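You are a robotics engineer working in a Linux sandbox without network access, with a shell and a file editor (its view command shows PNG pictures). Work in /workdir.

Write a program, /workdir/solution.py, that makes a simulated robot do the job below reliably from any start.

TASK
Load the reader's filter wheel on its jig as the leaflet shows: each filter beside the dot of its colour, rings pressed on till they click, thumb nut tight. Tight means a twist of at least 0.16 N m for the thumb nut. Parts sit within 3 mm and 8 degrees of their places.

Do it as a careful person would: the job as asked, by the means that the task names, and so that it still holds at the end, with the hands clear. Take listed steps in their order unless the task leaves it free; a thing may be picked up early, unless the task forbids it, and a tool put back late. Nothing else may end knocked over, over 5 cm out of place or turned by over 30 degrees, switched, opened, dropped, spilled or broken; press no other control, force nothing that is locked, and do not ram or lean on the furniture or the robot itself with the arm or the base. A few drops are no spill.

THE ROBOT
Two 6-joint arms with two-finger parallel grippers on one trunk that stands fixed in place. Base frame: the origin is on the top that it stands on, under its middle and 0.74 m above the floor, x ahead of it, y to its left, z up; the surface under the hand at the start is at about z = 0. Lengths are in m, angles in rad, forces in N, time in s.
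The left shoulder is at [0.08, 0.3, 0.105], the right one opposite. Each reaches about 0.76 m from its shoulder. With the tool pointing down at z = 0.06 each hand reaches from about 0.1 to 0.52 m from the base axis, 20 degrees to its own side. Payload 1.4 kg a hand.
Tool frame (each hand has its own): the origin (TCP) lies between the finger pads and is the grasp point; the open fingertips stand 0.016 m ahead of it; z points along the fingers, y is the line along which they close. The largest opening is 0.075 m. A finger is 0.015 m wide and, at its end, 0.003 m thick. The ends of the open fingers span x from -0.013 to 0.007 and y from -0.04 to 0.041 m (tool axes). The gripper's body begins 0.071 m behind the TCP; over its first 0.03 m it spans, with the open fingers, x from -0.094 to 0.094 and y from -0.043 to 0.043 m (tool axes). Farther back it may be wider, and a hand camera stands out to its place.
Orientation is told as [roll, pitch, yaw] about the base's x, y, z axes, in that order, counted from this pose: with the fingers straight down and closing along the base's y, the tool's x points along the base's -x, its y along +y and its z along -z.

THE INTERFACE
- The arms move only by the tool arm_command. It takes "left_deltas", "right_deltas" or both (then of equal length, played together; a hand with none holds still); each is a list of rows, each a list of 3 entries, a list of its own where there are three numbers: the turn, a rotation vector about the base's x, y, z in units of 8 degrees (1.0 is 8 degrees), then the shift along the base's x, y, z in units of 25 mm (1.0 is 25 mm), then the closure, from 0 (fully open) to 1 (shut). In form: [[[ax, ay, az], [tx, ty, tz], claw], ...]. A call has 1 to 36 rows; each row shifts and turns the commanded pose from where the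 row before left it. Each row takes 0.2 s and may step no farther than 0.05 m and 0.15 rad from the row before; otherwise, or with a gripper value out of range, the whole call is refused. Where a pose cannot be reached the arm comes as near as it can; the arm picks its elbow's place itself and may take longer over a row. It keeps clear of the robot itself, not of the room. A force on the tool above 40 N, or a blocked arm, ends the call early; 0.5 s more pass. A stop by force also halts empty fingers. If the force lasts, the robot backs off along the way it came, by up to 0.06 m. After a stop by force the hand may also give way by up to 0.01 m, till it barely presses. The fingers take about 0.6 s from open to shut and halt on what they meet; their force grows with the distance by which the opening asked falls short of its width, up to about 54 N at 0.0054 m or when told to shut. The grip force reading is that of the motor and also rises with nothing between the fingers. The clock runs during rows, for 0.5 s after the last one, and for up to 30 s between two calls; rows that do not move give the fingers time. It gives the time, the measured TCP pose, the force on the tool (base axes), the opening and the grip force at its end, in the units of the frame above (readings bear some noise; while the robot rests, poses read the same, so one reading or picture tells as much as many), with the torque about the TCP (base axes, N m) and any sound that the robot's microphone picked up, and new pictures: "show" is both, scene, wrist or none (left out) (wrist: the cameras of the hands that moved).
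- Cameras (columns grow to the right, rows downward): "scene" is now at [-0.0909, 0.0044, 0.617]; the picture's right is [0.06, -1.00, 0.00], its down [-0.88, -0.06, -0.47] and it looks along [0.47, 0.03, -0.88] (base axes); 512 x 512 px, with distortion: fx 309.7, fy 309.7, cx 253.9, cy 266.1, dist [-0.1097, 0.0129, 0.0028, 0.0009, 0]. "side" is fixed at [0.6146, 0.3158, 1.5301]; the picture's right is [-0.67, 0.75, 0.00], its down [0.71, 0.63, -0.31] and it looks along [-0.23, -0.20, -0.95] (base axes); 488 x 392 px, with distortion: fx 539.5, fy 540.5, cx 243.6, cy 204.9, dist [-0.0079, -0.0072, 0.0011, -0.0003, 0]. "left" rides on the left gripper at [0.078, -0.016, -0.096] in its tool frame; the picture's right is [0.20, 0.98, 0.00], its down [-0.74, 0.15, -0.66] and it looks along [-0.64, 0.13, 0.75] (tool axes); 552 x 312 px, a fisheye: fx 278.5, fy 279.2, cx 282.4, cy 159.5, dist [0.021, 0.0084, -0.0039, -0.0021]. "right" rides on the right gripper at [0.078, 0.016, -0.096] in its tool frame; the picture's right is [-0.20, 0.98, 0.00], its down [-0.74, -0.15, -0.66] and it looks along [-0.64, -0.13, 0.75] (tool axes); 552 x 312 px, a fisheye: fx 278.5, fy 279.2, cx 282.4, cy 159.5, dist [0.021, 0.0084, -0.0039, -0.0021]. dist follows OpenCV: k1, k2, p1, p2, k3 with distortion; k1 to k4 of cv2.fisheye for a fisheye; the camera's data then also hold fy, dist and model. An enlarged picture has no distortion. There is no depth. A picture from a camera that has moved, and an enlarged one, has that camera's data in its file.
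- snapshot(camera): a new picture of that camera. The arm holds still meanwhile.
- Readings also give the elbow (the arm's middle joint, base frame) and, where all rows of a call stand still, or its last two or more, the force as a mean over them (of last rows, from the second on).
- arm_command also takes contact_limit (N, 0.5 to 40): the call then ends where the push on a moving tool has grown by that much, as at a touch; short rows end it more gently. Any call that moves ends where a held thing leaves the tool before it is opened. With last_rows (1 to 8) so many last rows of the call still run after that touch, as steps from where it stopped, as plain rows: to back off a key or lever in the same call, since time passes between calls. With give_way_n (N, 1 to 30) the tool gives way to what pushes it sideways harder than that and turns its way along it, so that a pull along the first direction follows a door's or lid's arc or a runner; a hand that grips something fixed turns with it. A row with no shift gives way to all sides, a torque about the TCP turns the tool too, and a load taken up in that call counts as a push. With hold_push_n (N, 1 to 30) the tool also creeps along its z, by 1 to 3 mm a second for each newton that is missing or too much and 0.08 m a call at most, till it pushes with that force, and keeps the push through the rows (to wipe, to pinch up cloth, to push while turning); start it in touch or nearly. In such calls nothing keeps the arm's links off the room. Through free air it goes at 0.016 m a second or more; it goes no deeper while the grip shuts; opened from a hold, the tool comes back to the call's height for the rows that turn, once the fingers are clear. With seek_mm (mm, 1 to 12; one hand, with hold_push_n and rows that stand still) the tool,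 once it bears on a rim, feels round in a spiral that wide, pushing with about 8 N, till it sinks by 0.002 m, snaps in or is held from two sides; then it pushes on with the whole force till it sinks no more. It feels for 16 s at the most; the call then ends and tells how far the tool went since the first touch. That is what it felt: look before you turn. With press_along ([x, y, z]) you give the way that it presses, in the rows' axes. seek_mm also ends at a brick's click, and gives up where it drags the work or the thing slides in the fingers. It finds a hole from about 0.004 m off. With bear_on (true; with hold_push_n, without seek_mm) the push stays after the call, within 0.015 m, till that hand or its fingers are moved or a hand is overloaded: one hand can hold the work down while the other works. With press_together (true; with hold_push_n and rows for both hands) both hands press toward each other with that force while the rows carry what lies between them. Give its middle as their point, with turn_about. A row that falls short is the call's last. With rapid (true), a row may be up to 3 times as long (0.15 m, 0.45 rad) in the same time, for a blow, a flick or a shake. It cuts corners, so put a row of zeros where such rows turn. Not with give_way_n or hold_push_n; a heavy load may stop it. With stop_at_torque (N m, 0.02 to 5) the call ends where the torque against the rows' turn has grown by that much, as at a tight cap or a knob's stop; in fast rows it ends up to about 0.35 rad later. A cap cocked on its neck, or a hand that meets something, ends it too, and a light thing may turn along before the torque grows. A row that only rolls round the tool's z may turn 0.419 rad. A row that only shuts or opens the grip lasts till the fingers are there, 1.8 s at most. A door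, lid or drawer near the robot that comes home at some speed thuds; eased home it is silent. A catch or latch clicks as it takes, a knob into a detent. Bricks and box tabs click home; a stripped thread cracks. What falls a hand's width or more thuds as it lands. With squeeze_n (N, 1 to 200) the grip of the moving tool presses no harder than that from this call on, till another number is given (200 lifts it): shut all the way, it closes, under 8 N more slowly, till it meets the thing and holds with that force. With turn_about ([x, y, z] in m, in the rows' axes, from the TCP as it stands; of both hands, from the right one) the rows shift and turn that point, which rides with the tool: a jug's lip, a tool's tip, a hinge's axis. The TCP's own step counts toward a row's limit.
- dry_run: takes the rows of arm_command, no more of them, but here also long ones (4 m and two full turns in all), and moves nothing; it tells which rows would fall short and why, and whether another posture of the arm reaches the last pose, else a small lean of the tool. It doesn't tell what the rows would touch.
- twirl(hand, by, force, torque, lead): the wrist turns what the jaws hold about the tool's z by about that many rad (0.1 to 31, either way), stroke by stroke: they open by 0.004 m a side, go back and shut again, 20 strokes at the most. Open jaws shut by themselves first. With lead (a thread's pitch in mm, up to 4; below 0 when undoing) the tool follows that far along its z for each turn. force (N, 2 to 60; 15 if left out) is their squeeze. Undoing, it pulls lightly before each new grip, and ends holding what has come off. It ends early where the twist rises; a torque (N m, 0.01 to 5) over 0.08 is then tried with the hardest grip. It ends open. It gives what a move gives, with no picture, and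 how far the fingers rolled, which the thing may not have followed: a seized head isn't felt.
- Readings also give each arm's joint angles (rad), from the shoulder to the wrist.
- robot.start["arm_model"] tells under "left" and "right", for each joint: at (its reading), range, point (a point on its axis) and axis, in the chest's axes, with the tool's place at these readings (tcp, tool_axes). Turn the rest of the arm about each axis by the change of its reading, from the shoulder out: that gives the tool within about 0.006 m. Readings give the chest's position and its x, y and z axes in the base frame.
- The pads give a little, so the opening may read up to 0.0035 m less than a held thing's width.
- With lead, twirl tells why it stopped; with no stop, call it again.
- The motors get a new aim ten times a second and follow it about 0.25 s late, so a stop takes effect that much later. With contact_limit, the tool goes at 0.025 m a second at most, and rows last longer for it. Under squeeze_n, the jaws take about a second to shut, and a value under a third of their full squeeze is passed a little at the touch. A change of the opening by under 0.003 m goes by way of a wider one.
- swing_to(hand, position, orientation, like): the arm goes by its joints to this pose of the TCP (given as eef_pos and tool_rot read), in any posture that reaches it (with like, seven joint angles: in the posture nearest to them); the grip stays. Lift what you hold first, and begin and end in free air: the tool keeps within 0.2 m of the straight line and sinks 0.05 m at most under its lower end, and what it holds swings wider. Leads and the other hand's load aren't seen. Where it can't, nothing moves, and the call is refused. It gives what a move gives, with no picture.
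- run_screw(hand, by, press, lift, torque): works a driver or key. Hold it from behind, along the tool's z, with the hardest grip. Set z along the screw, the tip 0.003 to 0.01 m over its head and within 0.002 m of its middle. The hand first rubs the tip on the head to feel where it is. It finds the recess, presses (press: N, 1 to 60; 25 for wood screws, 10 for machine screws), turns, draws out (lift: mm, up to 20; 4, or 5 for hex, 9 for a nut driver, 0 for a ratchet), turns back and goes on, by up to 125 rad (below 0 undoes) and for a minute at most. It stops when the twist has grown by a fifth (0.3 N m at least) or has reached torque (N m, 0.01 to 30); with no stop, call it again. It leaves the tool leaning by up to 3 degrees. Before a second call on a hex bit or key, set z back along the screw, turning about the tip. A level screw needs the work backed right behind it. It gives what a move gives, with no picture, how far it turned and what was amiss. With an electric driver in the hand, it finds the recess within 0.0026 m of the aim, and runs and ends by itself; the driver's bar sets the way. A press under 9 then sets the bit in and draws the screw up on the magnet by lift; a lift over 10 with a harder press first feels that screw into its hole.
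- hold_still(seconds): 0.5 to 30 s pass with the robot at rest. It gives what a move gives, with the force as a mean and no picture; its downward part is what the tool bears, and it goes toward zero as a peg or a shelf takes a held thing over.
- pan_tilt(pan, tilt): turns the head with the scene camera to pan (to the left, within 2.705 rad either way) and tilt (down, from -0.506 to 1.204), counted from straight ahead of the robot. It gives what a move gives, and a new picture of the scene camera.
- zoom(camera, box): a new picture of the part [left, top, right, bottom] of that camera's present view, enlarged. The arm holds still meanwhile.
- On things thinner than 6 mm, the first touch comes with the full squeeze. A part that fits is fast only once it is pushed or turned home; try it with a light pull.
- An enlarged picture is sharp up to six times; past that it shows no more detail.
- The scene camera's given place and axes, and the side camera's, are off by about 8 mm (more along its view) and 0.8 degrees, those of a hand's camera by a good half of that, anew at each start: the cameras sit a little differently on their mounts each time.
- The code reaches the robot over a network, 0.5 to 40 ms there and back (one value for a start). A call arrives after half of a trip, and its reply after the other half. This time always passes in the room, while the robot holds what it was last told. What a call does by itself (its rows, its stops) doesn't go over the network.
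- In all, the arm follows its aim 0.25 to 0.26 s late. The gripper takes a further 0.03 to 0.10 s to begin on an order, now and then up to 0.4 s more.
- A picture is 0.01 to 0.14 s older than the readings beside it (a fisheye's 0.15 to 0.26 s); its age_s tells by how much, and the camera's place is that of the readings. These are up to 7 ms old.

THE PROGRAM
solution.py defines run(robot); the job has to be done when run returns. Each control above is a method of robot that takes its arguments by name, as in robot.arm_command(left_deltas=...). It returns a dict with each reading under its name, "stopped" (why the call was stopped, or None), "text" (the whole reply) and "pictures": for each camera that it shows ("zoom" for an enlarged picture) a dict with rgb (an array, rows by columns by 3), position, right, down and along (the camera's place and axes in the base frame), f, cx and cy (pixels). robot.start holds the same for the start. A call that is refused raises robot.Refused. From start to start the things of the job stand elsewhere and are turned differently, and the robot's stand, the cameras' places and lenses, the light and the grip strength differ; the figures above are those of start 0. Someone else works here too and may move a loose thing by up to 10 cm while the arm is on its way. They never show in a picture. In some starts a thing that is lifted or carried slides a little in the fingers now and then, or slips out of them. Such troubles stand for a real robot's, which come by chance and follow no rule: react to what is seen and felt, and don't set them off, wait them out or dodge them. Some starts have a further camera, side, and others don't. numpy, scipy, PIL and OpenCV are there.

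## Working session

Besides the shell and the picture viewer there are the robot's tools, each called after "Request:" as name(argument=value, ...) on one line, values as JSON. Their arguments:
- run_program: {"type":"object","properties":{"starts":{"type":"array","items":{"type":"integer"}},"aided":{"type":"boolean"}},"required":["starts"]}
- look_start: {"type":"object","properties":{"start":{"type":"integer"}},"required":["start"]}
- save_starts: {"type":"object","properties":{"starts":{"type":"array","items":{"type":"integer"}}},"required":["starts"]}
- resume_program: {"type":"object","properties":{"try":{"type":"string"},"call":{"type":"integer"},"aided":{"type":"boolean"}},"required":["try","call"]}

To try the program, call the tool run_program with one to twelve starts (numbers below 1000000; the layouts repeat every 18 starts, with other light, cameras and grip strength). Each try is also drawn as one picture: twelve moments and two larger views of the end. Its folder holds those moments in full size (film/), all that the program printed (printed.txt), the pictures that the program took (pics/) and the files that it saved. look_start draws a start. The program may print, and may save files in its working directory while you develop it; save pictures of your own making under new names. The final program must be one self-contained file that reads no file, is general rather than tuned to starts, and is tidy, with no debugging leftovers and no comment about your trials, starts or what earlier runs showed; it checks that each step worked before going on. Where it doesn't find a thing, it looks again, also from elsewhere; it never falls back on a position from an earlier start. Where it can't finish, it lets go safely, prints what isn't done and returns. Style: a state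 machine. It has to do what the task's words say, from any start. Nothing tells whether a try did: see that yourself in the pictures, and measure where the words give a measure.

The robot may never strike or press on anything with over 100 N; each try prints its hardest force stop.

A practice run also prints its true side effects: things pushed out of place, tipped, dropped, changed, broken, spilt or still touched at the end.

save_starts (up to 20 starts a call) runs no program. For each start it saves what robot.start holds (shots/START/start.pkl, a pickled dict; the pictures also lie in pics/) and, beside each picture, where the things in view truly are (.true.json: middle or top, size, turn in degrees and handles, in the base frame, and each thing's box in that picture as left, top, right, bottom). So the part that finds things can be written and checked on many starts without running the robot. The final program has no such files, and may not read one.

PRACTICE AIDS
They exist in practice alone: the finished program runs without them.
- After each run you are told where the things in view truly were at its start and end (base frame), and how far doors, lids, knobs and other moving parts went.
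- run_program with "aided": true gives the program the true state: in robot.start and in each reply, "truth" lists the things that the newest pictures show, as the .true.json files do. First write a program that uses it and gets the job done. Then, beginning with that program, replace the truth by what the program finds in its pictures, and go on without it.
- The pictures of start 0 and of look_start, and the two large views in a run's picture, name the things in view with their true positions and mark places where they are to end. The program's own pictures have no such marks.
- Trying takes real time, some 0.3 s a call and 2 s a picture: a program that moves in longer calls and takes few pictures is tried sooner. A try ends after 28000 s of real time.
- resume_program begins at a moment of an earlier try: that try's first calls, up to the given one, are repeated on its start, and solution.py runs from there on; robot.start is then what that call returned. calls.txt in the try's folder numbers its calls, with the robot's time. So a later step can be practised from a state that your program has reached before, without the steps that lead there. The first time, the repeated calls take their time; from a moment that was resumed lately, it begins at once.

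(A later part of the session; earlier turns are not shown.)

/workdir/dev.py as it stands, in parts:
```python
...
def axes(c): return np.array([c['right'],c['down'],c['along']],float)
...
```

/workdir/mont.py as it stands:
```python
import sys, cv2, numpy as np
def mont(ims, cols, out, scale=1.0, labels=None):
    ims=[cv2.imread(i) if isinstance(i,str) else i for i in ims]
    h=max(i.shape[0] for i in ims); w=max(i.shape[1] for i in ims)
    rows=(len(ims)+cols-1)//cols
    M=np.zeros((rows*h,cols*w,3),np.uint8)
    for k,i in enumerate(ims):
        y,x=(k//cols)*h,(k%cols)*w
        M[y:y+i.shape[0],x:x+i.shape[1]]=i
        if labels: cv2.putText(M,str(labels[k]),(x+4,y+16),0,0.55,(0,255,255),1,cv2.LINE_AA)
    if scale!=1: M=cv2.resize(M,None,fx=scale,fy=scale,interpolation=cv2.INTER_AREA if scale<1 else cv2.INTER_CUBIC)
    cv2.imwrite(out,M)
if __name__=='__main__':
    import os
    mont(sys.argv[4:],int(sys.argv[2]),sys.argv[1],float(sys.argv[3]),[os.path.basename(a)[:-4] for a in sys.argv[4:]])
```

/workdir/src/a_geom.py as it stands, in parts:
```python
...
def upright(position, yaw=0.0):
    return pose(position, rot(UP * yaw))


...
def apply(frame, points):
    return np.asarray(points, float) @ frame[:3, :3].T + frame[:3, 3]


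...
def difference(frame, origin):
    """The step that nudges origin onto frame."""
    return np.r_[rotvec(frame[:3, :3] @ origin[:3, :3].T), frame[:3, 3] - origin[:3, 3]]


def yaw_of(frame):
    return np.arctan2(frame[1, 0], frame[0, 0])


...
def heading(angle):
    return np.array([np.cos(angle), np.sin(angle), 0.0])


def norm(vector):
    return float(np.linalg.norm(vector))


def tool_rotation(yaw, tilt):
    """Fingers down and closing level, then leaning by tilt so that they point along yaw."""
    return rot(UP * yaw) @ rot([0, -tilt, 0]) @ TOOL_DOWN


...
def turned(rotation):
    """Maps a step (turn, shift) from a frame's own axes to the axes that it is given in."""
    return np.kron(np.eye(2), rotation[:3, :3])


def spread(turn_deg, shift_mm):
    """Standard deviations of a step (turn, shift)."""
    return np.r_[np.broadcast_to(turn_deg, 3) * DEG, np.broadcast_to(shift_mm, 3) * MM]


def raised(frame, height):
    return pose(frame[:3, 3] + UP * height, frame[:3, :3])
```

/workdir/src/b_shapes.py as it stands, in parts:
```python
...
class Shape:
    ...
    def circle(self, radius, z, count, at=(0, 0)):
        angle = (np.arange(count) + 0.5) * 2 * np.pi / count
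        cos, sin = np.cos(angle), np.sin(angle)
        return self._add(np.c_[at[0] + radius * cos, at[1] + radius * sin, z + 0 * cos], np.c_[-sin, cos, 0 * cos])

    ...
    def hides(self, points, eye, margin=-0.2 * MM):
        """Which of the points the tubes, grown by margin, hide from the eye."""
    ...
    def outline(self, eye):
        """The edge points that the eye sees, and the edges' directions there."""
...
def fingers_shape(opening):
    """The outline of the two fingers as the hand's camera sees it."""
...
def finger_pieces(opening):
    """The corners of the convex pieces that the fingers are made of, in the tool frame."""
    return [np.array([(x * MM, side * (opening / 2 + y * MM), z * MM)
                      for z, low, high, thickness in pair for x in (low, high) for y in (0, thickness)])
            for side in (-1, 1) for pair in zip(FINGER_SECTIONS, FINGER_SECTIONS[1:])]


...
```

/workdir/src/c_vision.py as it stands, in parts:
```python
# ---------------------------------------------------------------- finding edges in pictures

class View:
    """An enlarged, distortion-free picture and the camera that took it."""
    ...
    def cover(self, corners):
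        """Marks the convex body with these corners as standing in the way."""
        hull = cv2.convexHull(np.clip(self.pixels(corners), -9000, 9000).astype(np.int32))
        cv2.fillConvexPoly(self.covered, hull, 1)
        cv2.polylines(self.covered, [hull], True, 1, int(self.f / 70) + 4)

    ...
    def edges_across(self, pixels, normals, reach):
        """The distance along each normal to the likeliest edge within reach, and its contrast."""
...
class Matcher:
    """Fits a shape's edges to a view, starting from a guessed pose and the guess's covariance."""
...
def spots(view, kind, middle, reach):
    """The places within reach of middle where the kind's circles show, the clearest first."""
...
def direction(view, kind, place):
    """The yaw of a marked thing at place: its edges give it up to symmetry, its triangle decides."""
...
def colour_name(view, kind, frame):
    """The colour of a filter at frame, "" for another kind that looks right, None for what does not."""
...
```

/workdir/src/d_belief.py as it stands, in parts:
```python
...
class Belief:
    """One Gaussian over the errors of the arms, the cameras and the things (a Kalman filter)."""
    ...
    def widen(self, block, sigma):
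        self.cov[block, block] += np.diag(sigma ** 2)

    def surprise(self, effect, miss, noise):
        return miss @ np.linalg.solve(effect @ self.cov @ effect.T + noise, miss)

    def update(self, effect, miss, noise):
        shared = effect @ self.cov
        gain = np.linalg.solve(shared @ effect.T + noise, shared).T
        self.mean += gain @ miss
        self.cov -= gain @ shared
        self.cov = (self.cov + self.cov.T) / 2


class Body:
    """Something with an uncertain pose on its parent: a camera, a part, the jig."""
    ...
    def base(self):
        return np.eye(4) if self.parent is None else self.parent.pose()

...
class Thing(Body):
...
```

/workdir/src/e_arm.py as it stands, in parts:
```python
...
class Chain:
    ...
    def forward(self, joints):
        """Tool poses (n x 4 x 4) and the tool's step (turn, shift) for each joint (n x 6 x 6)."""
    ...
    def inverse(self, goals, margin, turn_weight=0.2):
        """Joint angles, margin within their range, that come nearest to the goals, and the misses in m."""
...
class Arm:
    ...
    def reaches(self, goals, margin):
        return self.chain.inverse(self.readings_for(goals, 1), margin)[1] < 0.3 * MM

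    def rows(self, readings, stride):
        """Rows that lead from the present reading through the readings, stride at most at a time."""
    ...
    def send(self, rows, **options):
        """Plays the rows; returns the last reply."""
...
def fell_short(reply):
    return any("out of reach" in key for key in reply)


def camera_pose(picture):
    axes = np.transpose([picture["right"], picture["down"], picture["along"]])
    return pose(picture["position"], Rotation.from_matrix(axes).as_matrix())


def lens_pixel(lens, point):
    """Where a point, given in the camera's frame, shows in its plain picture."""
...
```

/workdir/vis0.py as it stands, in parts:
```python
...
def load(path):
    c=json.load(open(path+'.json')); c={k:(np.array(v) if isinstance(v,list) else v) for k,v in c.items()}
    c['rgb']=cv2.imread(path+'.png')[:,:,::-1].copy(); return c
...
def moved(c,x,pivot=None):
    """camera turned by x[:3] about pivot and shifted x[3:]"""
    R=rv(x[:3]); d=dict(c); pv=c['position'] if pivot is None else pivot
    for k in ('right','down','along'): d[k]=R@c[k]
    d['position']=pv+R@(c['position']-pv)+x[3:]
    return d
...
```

```bash
cd /workdir && cat > src/f_bench.py <<'E'
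# ---------------------------------------------------------------- the bench: looking, and keeping clear

# How unsure a pose is at first, and how far it may change unnoticed, by where the thing is.
ON_TABLE = spread((0.1, 0.1, 20), (30, 30, 0.2))
PUSHED = spread((0.05, 0.05, 4), (6, 6, 0.1))
GRIPPED = spread((0.5, 1.5, 0.7), (1.0, 0.4, 0.7))
SLIPPED = spread((1, 4, 2), (2, 0.3, 2))
FIXED = spread(0.01, 0.01)
PICTURE_NOISE = np.diag(spread(0.12, 0.12) ** 2)


class Head:
    """The head with the scene camera."""

    side = "scene"

    def __init__(self, robot, belief):
        self.robot, self.lens = robot, robot.start["pictures"]["scene"]
        self.camera = Body(belief, self, np.eye(4), spread(0.7, (5, 5, 7)))
        self.belief = belief

    def pose(self):
        return camera_pose(self.lens)

    def effect(self, point):
        return np.zeros((6, len(self.belief.mean)))

    def face(self, point):
        way = point - self.pose()[:3, 3]
        tilt = np.clip(np.arctan2(-way[2], norm(way[:2])), 0, 1.2)
        self.lens = self.robot.pan_tilt(pan=float(np.arctan2(way[1], way[0])), tilt=float(tilt))["pictures"]["scene"]

    def sees(self, point, share=0.75):
        middle = np.array(self.lens["rgb"].shape[1::-1]) / 2
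        return (np.abs(lens_pixel(self.lens, apply(inv(self.pose()), point)) - middle) < share * middle).all()


class Bench:
    """All that is known of the table and what stands on it."""

    def __init__(self, robot):
        self.robot, self.belief = robot, Belief()
        self.head = Head(robot, self.belief)
        self.arms = [Arm(robot, side, self.belief) for side in ("left", "right")]
        self.things, self.jig = [], None

    def loose(self, kind, colour=""):
        return [thing for thing in self.things if thing.parent is None and thing.kind is kind and thing.colour == colour]

    def view(self, owner, point, radius):
        """An enlarged picture of what lies within radius of point, by the head's or a hand's camera."""
        lens, local = owner.lens, apply(inv(owner.camera.pose()), point)
        size = np.array(lens["rgb"].shape[1::-1])
        half = np.clip(lens["f"] * np.arctan(radius / norm(local)), size[0] / 12, size[0] / 2.5)
        keep = np.minimum(half, size / 2)
        middle = np.clip(lens_pixel(lens, local), keep, size - keep)
        box = np.r_[np.maximum(middle - half, 0), np.minimum(middle + half, size)].astype(int)
        return View(self.robot.zoom(camera=owner.side, box=box.tolist())["pictures"]["zoom"], owner.camera)

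    def look(self, arm, point, radius):
        """A view by the arm's camera, with the arm's fingers marked in it."""
        view = self.view(arm, point, radius)
        for corners in finger_pieces(arm.opening):
            view.cover(apply(arm.pose(), corners))
        return view

    def match(self, body, shape, view, slack):
        """Looks for a body's shape in a view; slack is how far it may have moved."""
        view.pose, guess, axes = view.camera.pose(), body.pose(), turned(body.base())
        effect = body.effect(guess[:3, 3]) - view.camera.effect(guess[:3, 3])
        doubt = effect @ self.belief.cov @ effect.T + axes @ np.diag(slack ** 2) @ axes.T + PICTURE_NOISE
        return Matcher(view, shape, guess, doubt, self.screen(view, body)).best()

    def screen(self, view, body):
        """A test for which points the things other than body hide from the view."""
        eye, place = view.pose[:3, 3], body.place()
        others = [(thing.kind.shape, inv(thing.pose())) for thing in self.things
                  if thing is not body and norm(thing.place() - place) < 0.22]

        def hidden(points):
            out = np.zeros(len(points), bool)
            for shape, frame in others:
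                out |= shape.hides(apply(frame, points), apply(frame, eye), 0.6 * MM)
            return out
        return hidden

    def learn(self, body, view, match, slack):
        """Takes a match into the belief. One that surprises is put down to the body's having moved."""
        origin = body.place()
        effect = body.effect(origin) - view.camera.effect(origin)
        miss, noise = difference(match.pose, body.pose()) + match.rest, match.noise + PICTURE_NOISE
        if self.belief.surprise(effect, miss, noise) > 20:
            self.belief.widen(body.block, slack)
        if self.belief.surprise(effect, miss, noise) > 20 and isinstance(view.camera.parent, Arm):
            self.belief.widen(view.camera.parent.local, 1.5 * Arm.LOCAL_DOUBT)
        self.belief.update(effect, miss, noise)

    def sight(self, thing, view, slack):
        """Finds a known thing in a view and learns from it; tells whether it is there."""
        match = self.match(thing, thing.kind.shape, view, slack)
        if match is None or match.share < thing.kind.sure or match.count < 30:
            return False
        if thing.parent is None and thing.kind is not JIG and colour_name(view, thing.kind, match.pose) != thing.colour:
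            return False
        self.learn(thing, view, match, slack)
        return True

    def calibrate(self, arm):
        """Finds how the arm's camera sits by where it shows the fingers."""
        fingers = Body(self.belief, arm, np.eye(4), FIXED)
        view = self.view(arm, apply(arm.pose(), (0, 0, 0.004)), 0.058)
        match = self.match(fingers, fingers_shape(arm.opening), view, FIXED)
        if match is None or match.share < 0.6:
            return False
        self.learn(fingers, view, match, FIXED)
        return True

    def vacant(self, place, radius):
        """Whether something of that radius could stand at place, going by what is known."""
        if self.jig is not None:
            x, y, _ = apply(inv(self.jig.pose()), place)
            if (abs(x) < 0.075 + radius / 2 and abs(y) < 0.085 + radius / 2) or (x < -0.15 and abs(y) < 0.24):
                return False
        return all(norm((thing.place() - place)[:2]) > thing.kind.radius + radius - 0.006
                   for thing in self.things if thing.parent is None and thing.kind is not JIG)

    def scan(self, view, middle, reach, kinds):
        """Adds the things of these kinds that a view shows on the table within reach of middle."""
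        found = []
        for kind in kinds:
            doubt = np.diag(spread((0.5, 0.5, 2), (3, 3, 2)) ** 2)
            for spot in spots(view, kind, middle, reach):
                frame = upright([*spot, 0])
                if not self.vacant(frame[:3, 3], kind.radius) or colour_name(view, kind, frame) is None:
                    continue
                if kind.mark:
                    frame = upright([*spot, 0], direction(view, kind, spot))
                match = Matcher(view, kind.shape, frame, doubt).best()
                if match is not None and match.share > kind.sure and match.count > 30:
                    found.append((match, kind, colour_name(view, kind, match.pose)))
        for match, kind, colour in sorted(found, key=lambda entry: -entry[0].share):
            place = match.pose[:3, 3] * (1, 1, 0)
            if colour is not None and self.vacant(place, kind.radius):
                self.things.append(Thing(self.belief, kind, colour, upright(place, yaw_of(match.pose)), ON_TABLE))
                self.learn(self.things[-1], view, match, FIXED)
E
cat > build.py <<'E'
import sys,glob
parts=[open(f).read().strip('\n') for f in sorted(glob.glob('/workdir/src/*.py'))]
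src='\n\n\n'.join(parts)+'\n'
open('/workdir/lib.py','w').write(src)
if len(sys.argv)>1 and sys.argv[1]=='final': open('/workdir/solution.py','w').write(src)
E
cat > hooks.py <<'E'
"""development only: logging, overlays, replay"""
import pickle, numpy as np, cv2, os, time
import lib
from lib import *
np.set_printoptions(suppress=True,linewidth=220,precision=2)
LOG=open('log.txt','a') if os.path.basename(os.getcwd())!='workdir' else None
def log(*a):
    print(*a,file=LOG,flush=True)
class Rec:
    def __init__(s,robot):
        s.r=robot; s.start=robot.start; s.Refused=robot.Refused; s.n=0; s.f=open('calls.pkl','wb'); s.dump('start',{},robot.start)
    def dump(s,n,k,r):
        r=dict(r); r['pictures']={c:{**p,'rgb':cv2.imencode('.png',p['rgb'],[cv2.IMWRITE_PNG_COMPRESSION,1])[1]} for c,p in r.get('pictures',{}).items()}
        pickle.dump((n,k,r),s.f); s.f.flush()
    def __getattr__(s,n):
        if n.startswith('__'): raise AttributeError(n)
        f=getattr(s.r,n)
        def g(**k):
            r=f(**k); s.n+=1; s.dump(n,k,r); Rec.count=s.n
            return r
        return g
    def __reduce__(s): return (int,())
Rec.count=0
def calls(run):
    out=[]; f=open(run+'/calls.pkl','rb')
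    while True:
        try: n,k,r=pickle.load(f)
        except EOFError: return out
        out.append((n,k,r))
def decode(r):
    r=dict(r); r['pictures']={c:{**p,'rgb':cv2.imdecode(p['rgb'],1)} for c,p in r['pictures'].items()}; return r
class Done(Exception): pass
class Replay:
    class Refused(Exception): pass
    def __init__(s,run): s.c=calls(run); s.start=decode(s.c[0][2]); s.n=0
    def __getattr__(s,n):
        if n.startswith('__'): raise AttributeError(n)
        def g(**k):
            s.n+=1; Rec.count=s.n
            if s.n>=len(s.c) or s.c[s.n][0]!=n: raise Done(f'call {s.n} {n}')
            return decode(s.c[s.n][2])
        return g
    def __reduce__(s): return (int,())
OUT='ov'; DRAW=True; _last=[None,None,None]
def overlay(view,m,frame,tag):
    if not DRAW: return
    os.makedirs(OUT,exist_ok=True)
    if _last[0] is not view: _last[:]=view,np.clip(view.image[:,:,::-1]*1.25,0,255).astype(np.uint8).copy(),0
    im=_last[1]; px,n,_=m.outline(frame)
    if len(px):
        o,c=view.edges_across(px,n,2)
        for (u,v),g in zip(px,(abs(o)<1)&(c>2.5)): cv2.circle(im,(int(u*16),int(v*16)),14,(0,255,0) if g else (0,0,255),-1,cv2.LINE_AA,4)
    _last[2]+=1; cv2.putText(im,tag,(4,16*_last[2]),0,.5,(0,255,255),1,cv2.LINE_AA)
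    cv2.imwrite(f'{OUT}/{Rec.count:04d}.jpg',im,[cv2.IMWRITE_JPEG_QUALITY,92])
NAMES={id(k.shape):k.name for k in (JIG,WHEEL,FILTER,RING,COVER,NUT)}
_best=Matcher.best
def best(s):
    m=_best(s); nm=NAMES.get(id(s.shape),'fingers')
    if m is None: log(f'  [{Rec.count}] match {nm} none'); return m
    d=difference(m.pose,s.guess)
    log(f'  [{Rec.count}] match {nm} share {m.share:.2f} n {m.count} at',m.pose[:3,3]*1e3,'d',d[:3]/DEG,d[3:]*1e3,'rest',m.rest[3:]*1e3)
    overlay(s.view,s,m.pose,f'{Rec.count} {nm} {m.share:.2f}')
    return m
Matcher.best=best
E
cat > solution.py <<'E'
import sys
sys.path.insert(0,'/workdir')
from hooks import *
def run(robot):
    robot=Rec(robot); survey(robot)
def survey(robot):
    b=Bench(robot)
    for a in b.arms:
        sg=1 if a.side=='left' else -1
        log('calib',b.calibrate(a),b.belief.mean[a.camera.block][:3]/DEG,b.belief.mean[a.camera.block][3:]*1e3)
        az=sg*80*DEG
        up=a.chain.inverse(np.array([raised(a.reading,.07),pose(a.chain.foot+.24*heading(az)+UP*.2,tool_rotation(az,0))]),.05,.03)[0]
        path=np.vstack([np.linspace(a.joints,up[0],3),np.linspace(up[0],up[1],16)])
        r=a.send(a.rows(a.chain.forward(path)[0][1:],.04)); log(r['stopped'],fell_short(r))
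    h=b.head; C=h.pose(); mid=C[:3,3]-C[:3,2]*C[2,3]/C[2,2]
    v=b.view(h,mid+[.1,0,0],.45); b.scan(v,mid+[.1,0,0],.45,[JIG])
    J=b.loose(JIG)
    if not J: print('no jig'); return
    b.jig=J[0]; b.sight(b.jig,b.view(h,b.jig.place(),.13),PUSHED)
    c=b.jig.place()
    for dy in (0,-.25,.25):
        for dx in (-.18,.06):
            p=c+[dx,dy,0]
            if not h.sees(p): h.face(p)
            b.scan(b.view(h,p,.2),p,.2,[WHEEL,COVER,FILTER,RING,NUT])
    for t in b.things: log('FOUND',t.name,t.place()*1e3,round(yaw_of(t.pose())/DEG,1))
    print(len(b.things),'jig',c.round(3),round(yaw_of(b.jig.pose())/DEG,1))
    robot.snapshot(camera='scene')
E
python3 build.py && python3 -c "
import lib,pickle,numpy as np
from lib import *
class R: start=pickle.load(open('shots/0/start.pkl','rb'))
b=Bench(R); a=b.arms[0]
import time; t=time.time()
G=np.array([pose([.39,.02,.06],tool_rotation(y*DEG,ti*DEG)) for y in range(-180,180,10) for ti in range(0,25,4)])
ok=a.reaches(G,.035); print(time.time()-t); print(ok.reshape(36,-1).T.astype(int))
"
```

```text
0.05883383750915527
[[0 0 1 1 1 1 1 1 1 1 1 1 1 1 1 1 1 1 1 1 1 1 1 1 1 1 1 0 0 0 0 0 0 0 0 0]
 [0 0 1 1 1 1 1 1 1 1 1 1 1 1 1 1 1 1 1 1 1 1 1 1 1 1 0 0 0 0 0 0 0 0 0 0]
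 [0 0 0 1 1 1 1 1 1 1 1 1 1 1 1 1 1 1 1 1 1 1 1 1 1 1 0 0 0 0 0 0 0 0 0 0]
 [0 0 0 1 1 1 1 1 1 1 1 1 1 1 1 1 1 1 1 1 1 1 1 1 1 1 0 0 0 0 0 0 0 0 0 0]
 [0 0 0 1 1 1 1 1 1 1 1 1 1 1 1 1 1 1 1 1 1 1 1 1 1 1 0 0 0 0 0 0 0 0 0 0]
 [0 0 0 1 1 1 1 1 1 1 1 1 1 1 1 1 1 1 1 1 1 1 1 1 1 1 0 0 0 0 0 0 0 0 0 0]
 [0 0 0 0 1 1 1 1 1 1 1 1 1 1 1 1 1 1 1 1 1 1 1 1 1 0 0 0 0 0 0 0 0 0 0 0]]
```

Request:
run_program(starts=[0])

```text
start 0: the program ran to its end; ended at 18 s after 13 calls; force stops 0; side effects: none; picture: runs/007_start0/film.png
truly, at the start (base frame, m): filter wheel middle [0.215, 0.226, 0.013], turned -70.0 degrees; purple filter middle [0.323, -0.171, 0.009], turned -94.0 degrees; blue filter middle [0.172, 0.016, 0.009], turned -176.0 degrees; green filter middle [0.301, -0.293, 0.009], turned -134.0 degrees; yellow filter middle [0.296, -0.218, 0.009], turned -156.0 degrees; orange filter middle [0.179, -0.111, 0.009], turned -31.0 degrees; red filter middle [0.209, -0.055, 0.009], turned -135.0 degrees; dust cover middle [0.475, 0.35, 0.009], turned 66.0 degrees; retaining ring middle [0.406, -0.138, 0.008], turned -6.0 degrees; retaining ring middle [0.397, -0.203, 0.008], turned -101.0 degrees; retaining ring middle [0.416, -0.308, 0.008], turned -70.0 degrees; retaining ring middle [0.488, -0.029, 0.008], turned 19.0 degrees; retaining ring middle [0.466, -0.174, 0.008], turned -5.0 degrees; retaining ring middle [0.564, -0.239, 0.008], turned -28.0 degrees; thumb nut middle [0.479, 0.153, 0.012], turned -127.0 degrees; red sample tube middle [0.268, -0.431, 0.065], turned -90.0 degrees
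truly, at the end (base frame, m): filter wheel middle [0.215, 0.226, 0.013], turned -70.0 degrees; purple filter middle [0.323, -0.171, 0.009], turned -94.0 degrees; blue filter middle [0.172, 0.016, 0.009], turned -176.0 degrees; green filter middle [0.301, -0.293, 0.009], turned -134.0 degrees; yellow filter middle [0.296, -0.218, 0.009], turned -156.0 degrees; orange filter middle [0.179, -0.111, 0.009], turned -31.0 degrees; red filter middle [0.209, -0.055, 0.009], turned -135.0 degrees; dust cover middle [0.475, 0.35, 0.009], turned 66.0 degrees; retaining ring middle [0.406, -0.138, 0.008], turned -6.0 degrees; retaining ring middle [0.397, -0.203, 0.008], turned -101.0 degrees; retaining ring middle [0.416, -0.308, 0.008], turned -70.0 degrees; retaining ring middle [0.488, -0.029, 0.008], turned 19.0 degrees; retaining ring middle [0.466, -0.174, 0.008], turned -5.0 degrees; retaining ring middle [0.564, -0.239, 0.008], turned -28.0 degrees; thumb nut middle [0.479, 0.153, 0.012], turned -127.0 degrees; blue sample tube middle [0.268, -0.557, 0.065], turned -90.0 degrees
19 jig [0.38 0.03 0.  ] -180.0
```

```bash
cd /workdir/runs/007_start0 && ls . ov && cut -c1-170 log.txt && python3 ../../mont.py ../../tmp/a.png 4 0.7 ov/*.jpg pics/013_scene.png
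```

```text
.:
calls.pkl
calls.txt
film
film.png
log.txt
ov
pics
printed.txt
solution.py

ov:
0001.jpg
0003.jpg
0005.jpg
0006.jpg
0007.jpg
0008.jpg
0009.jpg
0010.jpg
0011.jpg
0012.jpg
  [1] match fingers share 0.94 n 85 at [402.74 301.78 117.23] d [-0.18 -0.07  0.01] [ 3.54  3.98 -1.67] rest [-0.01  0.01  0.01]
calib True [-0.17  0.07  0.02] [ 3.44 -4.22 -1.72]
None False
  [3] match fingers share 0.91 n 82 at [ 393.61 -295.85  136.41] d [ 0.78 -0.1  -0.03] [-4.09  1.95  5.31] rest [-0.02 -0.03  0.02]
calib True [ 0.74  0.1  -0.03] [-4.25 -0.75  5.37]
None False
  [5] match jig share 0.87 n 272 at [383.93  26.35  -1.73] d [-0.11 -0.48  0.24] [ 1.89 -0.5  -1.73] rest [ 1.21  0.04 -1.51]
  [5] match jig share 0.29 n 89 at [456.41 343.77  -0.75] d [ 0.09 -0.09 -1.37] [ 0.37 -5.08 -0.75] rest [-1.01 -0.63  1.06]
  [5] match jig share 0.38 n 116 at [ 610.09 -136.23   -0.44] d [ 0.04 -0.04 -1.27] [ 0.06  2.91 -0.44] rest [ 0.74 -0.12 -0.64]
  [5] match jig share 0.38 n 118 at [622.31 202.33   0.37] d [-0.15 -0.08  0.44] [0.28 1.48 0.37] rest [ 1.16  0.27 -0.89]
  [5] match jig share 0.50 n 157 at [561.92  89.53  -0.45] d [-0.25  0.23 -0.18] [-0.12  0.67 -0.45] rest [-0.39 -0.08  0.31]
  [5] match jig share 0.40 n 124 at [ 689.52 -152.65   -0.43] d [ 0.07 -0.01  0.61] [-0.52  0.5  -0.43] rest [ 0.77 -0.09 -0.58]
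  [5] match jig share 0.38 n 119 at [ 441.02 -125.59    0.34] d [ 0.1   0.09 -2.37] [0.98 1.56 0.34] rest [-1.54  0.46  1.94]
  [5] match jig share 0.35 n 109 at [657.85 -27.04   0.91] d [ 0.04 -0.18 -1.39] [1.82 2.1  0.91] rest [ 1.02 -0.02 -0.78]
  [5] match jig share 0.36 n 110 at [595.54 199.73   2.12] d [-0.    0.48  0.36] [ 5.5  -1.13  2.12] rest [-0.79 -0.13  0.58]
  [5] match jig share 0.39 n 119 at [ 655.89 -146.13   -1.04] d [-0.04 -0.29  1.14] [-2.15  1.02 -1.04] rest [ 0.8  -0.11 -0.6 ]
  [5] match jig share 0.44 n 136 at [ 570.13 -142.47    0.36] d [ 0.04 -0.   -1.67] [ 0.1  -5.33  0.36] rest [ 1.43 -0.37 -1.26]
  [6] match jig share 0.83 n 257 at [377.51  27.96   1.53] d [-0.08  0.22  0.08] [-1.56 -0.9   1.52] rest [-0.16 -0.01  0.2 ]
  [7] match wheel share 0.33 n 118 at [208.02 224.84   0.38] d [ 0.04  0.02 -1.7 ] [1.67 0.91 0.38] rest [ 0.47  0.31 -0.78]
  [7] match filter share 1.00 n 163 at [201.32 -49.4   -0.3 ] d [ 0.03 -0.24  0.  ] [ 0.97 -0.33 -0.3 ] rest [ 0.37 -0.05 -0.56]
  [7] match filter share 0.98 n 158 at [ 170.86 -105.81   -0.76] d [ 0.02 -0.12 -0.  ] [ 1.51 -0.74 -0.76] rest [ 0.64 -0.26 -1.45]
  [7] match filter share 0.93 n 151 at [164.13  23.1    0.66] d [-0.    0.15  0.  ] [0.78 0.17 0.66] rest [-0.27 -0.02  0.54]
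  [7] match filter share 0.99 n 111 at [ 315.36 -166.53   -0.72] d [-0.19 -0.66 -0.  ] [ 1.02 -0.46 -0.72] rest [ 3.79 -1.44 -5.15]
  [7] match ring share 0.99 n 194 at [ 399.24 -133.47    0.43] d [ 0.09 -0.18 -0.  ] [0.9  0.6  0.43] rest [ 0.21 -0.02 -0.2 ]
  [8] match ring share 0.89 n 174 at [480.59 -23.58   1.16] d [ 0.22 -0.13 -0.  ] [-0.76  0.49  1.16] rest [-2.13  0.17  2.2 ]
  [8] match ring share 0.88 n 74 at [ 457.69 -170.21    0.45] d [0.23 0.09 0.  ] [-0.66 -0.14  0.45] rest [-8.44  2.37  9.07]
  [8] match nut share 0.83 n 95 at [473.71 160.38   0.45] d [0.15 0.12 0.  ] [0.37 0.45 0.45] rest [-0.86 -0.15  0.82]
  [9] match filter share 1.00 n 163 at [ 286.6  -215.4    -1.04] d [-0.26 -0.24  0.  ] [ 1.25 -0.32 -1.04] rest [ 2.59 -1.56 -3.85]
  [9] match filter share 0.98 n 160 at [ 290.75 -289.92   -0.1 ] d [-0.21 -0.41 -0.  ] [ 0.41 -0.85 -0.1 ] rest [ 1.47 -1.1  -1.98]
  [9] match ring share 0.97 n 188 at [ 387.53 -199.46    0.91] d [ 0.   -0.01  0.  ] [0.19 0.61 0.91] rest [-0.97  0.42  1.19]
  [9] match nut share 0.61 n 70 at [ 282.39 -209.8     1.66] d [0.07 0.11 0.  ] [ 6.05 -1.73  1.66] rest [ 0.4  -0.2  -1.05]
  [10] match ring share 0.99 n 193 at [ 555.39 -235.97   -0.09] d [ 0.12 -0.1  -0.  ] [ 0.04  0.1  -0.09] rest [ 0.24 -0.06 -0.21]
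  [10] match ring share 0.96 n 187 at [ 405.23 -305.01    1.02] d [ 0.09 -0.06 -0.  ] [-0.11  0.06  1.02] rest [-0.85  0.56  1.03]
  [11] match wheel share 0.77 n 576 at [205.7  235.2    3.15] d [0.23 0.04 0.03] [-0.65 -0.73  3.15] rest [-0.74 -0.57  1.48]
  [11] match wheel share 0.17 n 125 at [ 83.77 313.27  -0.42] d [-0.02  0.01  0.12] [-0.57 -0.66 -0.42] rest [ 0.04  0.09 -0.2 ]
  [12] match cover share 0.89 n 204 at [466.62 356.87   3.91] d [ 0.71 -0.72 -0.  ] [-3.73 -3.06  3.91] rest [-1.79 -1.13  1.92]
FOUND jig [377.03  23.66  -0.24] -180.0
FOUND jig [560.04  85.06  -0.03] -134.1
FOUND jig [ 567.72 -147.94   -0.01] -31.9
FOUND jig [ 685.74 -158.24   -0.01] 140.5
FOUND red filter [198.86 -52.14  -0.  ] -1.4
FOUND ring [ 397.63 -135.63    0.01] -0.9
FOUND purple filter [ 313.51 -168.76   -0.01] -4.0
FOUND orange filter [ 169.45 -108.46   -0.01] -0.7
FOUND blue filter [162.86  20.55   0.01] 0.9
FOUND ring [479.15 -25.3    0.01] 0.0
FOUND ring [ 457.32 -172.06    0.  ] 1.1
FOUND nut [470.47 158.4   -0.02] 2.3
FOUND yellow filter [ 285.61 -217.2    -0.01] -2.0
FOUND green filter [ 290.87 -292.27    0.01] -2.8
FOUND ring [ 388.03 -201.61    0.02] 0.1
FOUND ring [ 555.25 -237.48    0.  ] -0.6
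FOUND ring [ 406.74 -307.81    0.05] -1.2
FOUND wheel [204.66 233.18   0.05] -159.8
FOUND cover [465.82 356.52   0.18] -7.8[ WARN:0@0.028] global loadsave.cpp:275 findDecoder imread_('pics/013_scene.png'): can't open/read file: check file path/integrity
Traceback (most recent call last):
  File "/workdir/runs/007_start0/../../mont.py", line 15, in <module>
    mont(sys.argv[4:],int(sys.argv[2]),sys.argv[1],float(sys.argv[3]),[os.path.basename(a)[:-4] for a in sys.argv[4:]])
    ~~~~^^^^^^^^^^^^^^^^^^^^^^^^^^^^^^^^^^^^^^^^^^^^^^^^^^^^^^^^^^^^^^^^^^^^^^^^^^^^^^^^^^^^^^^^^^^^^^^^^^^^^^^^^^^^^^^
  File "/workdir/runs/007_start0/../../mont.py", line 4, in mont
    h=max(i.shape[0] for i in ims); w=max(i.shape[1] for i in ims)
  File "/workdir/runs/007_start0/../../mont.py", line 4, in <genexpr>
    h=max(i.shape[0] for i in ims); w=max(i.shape[1] for i in ims)
          ^^^^^^^
AttributeError: 'NoneType' object has no attribute 'shape'
```

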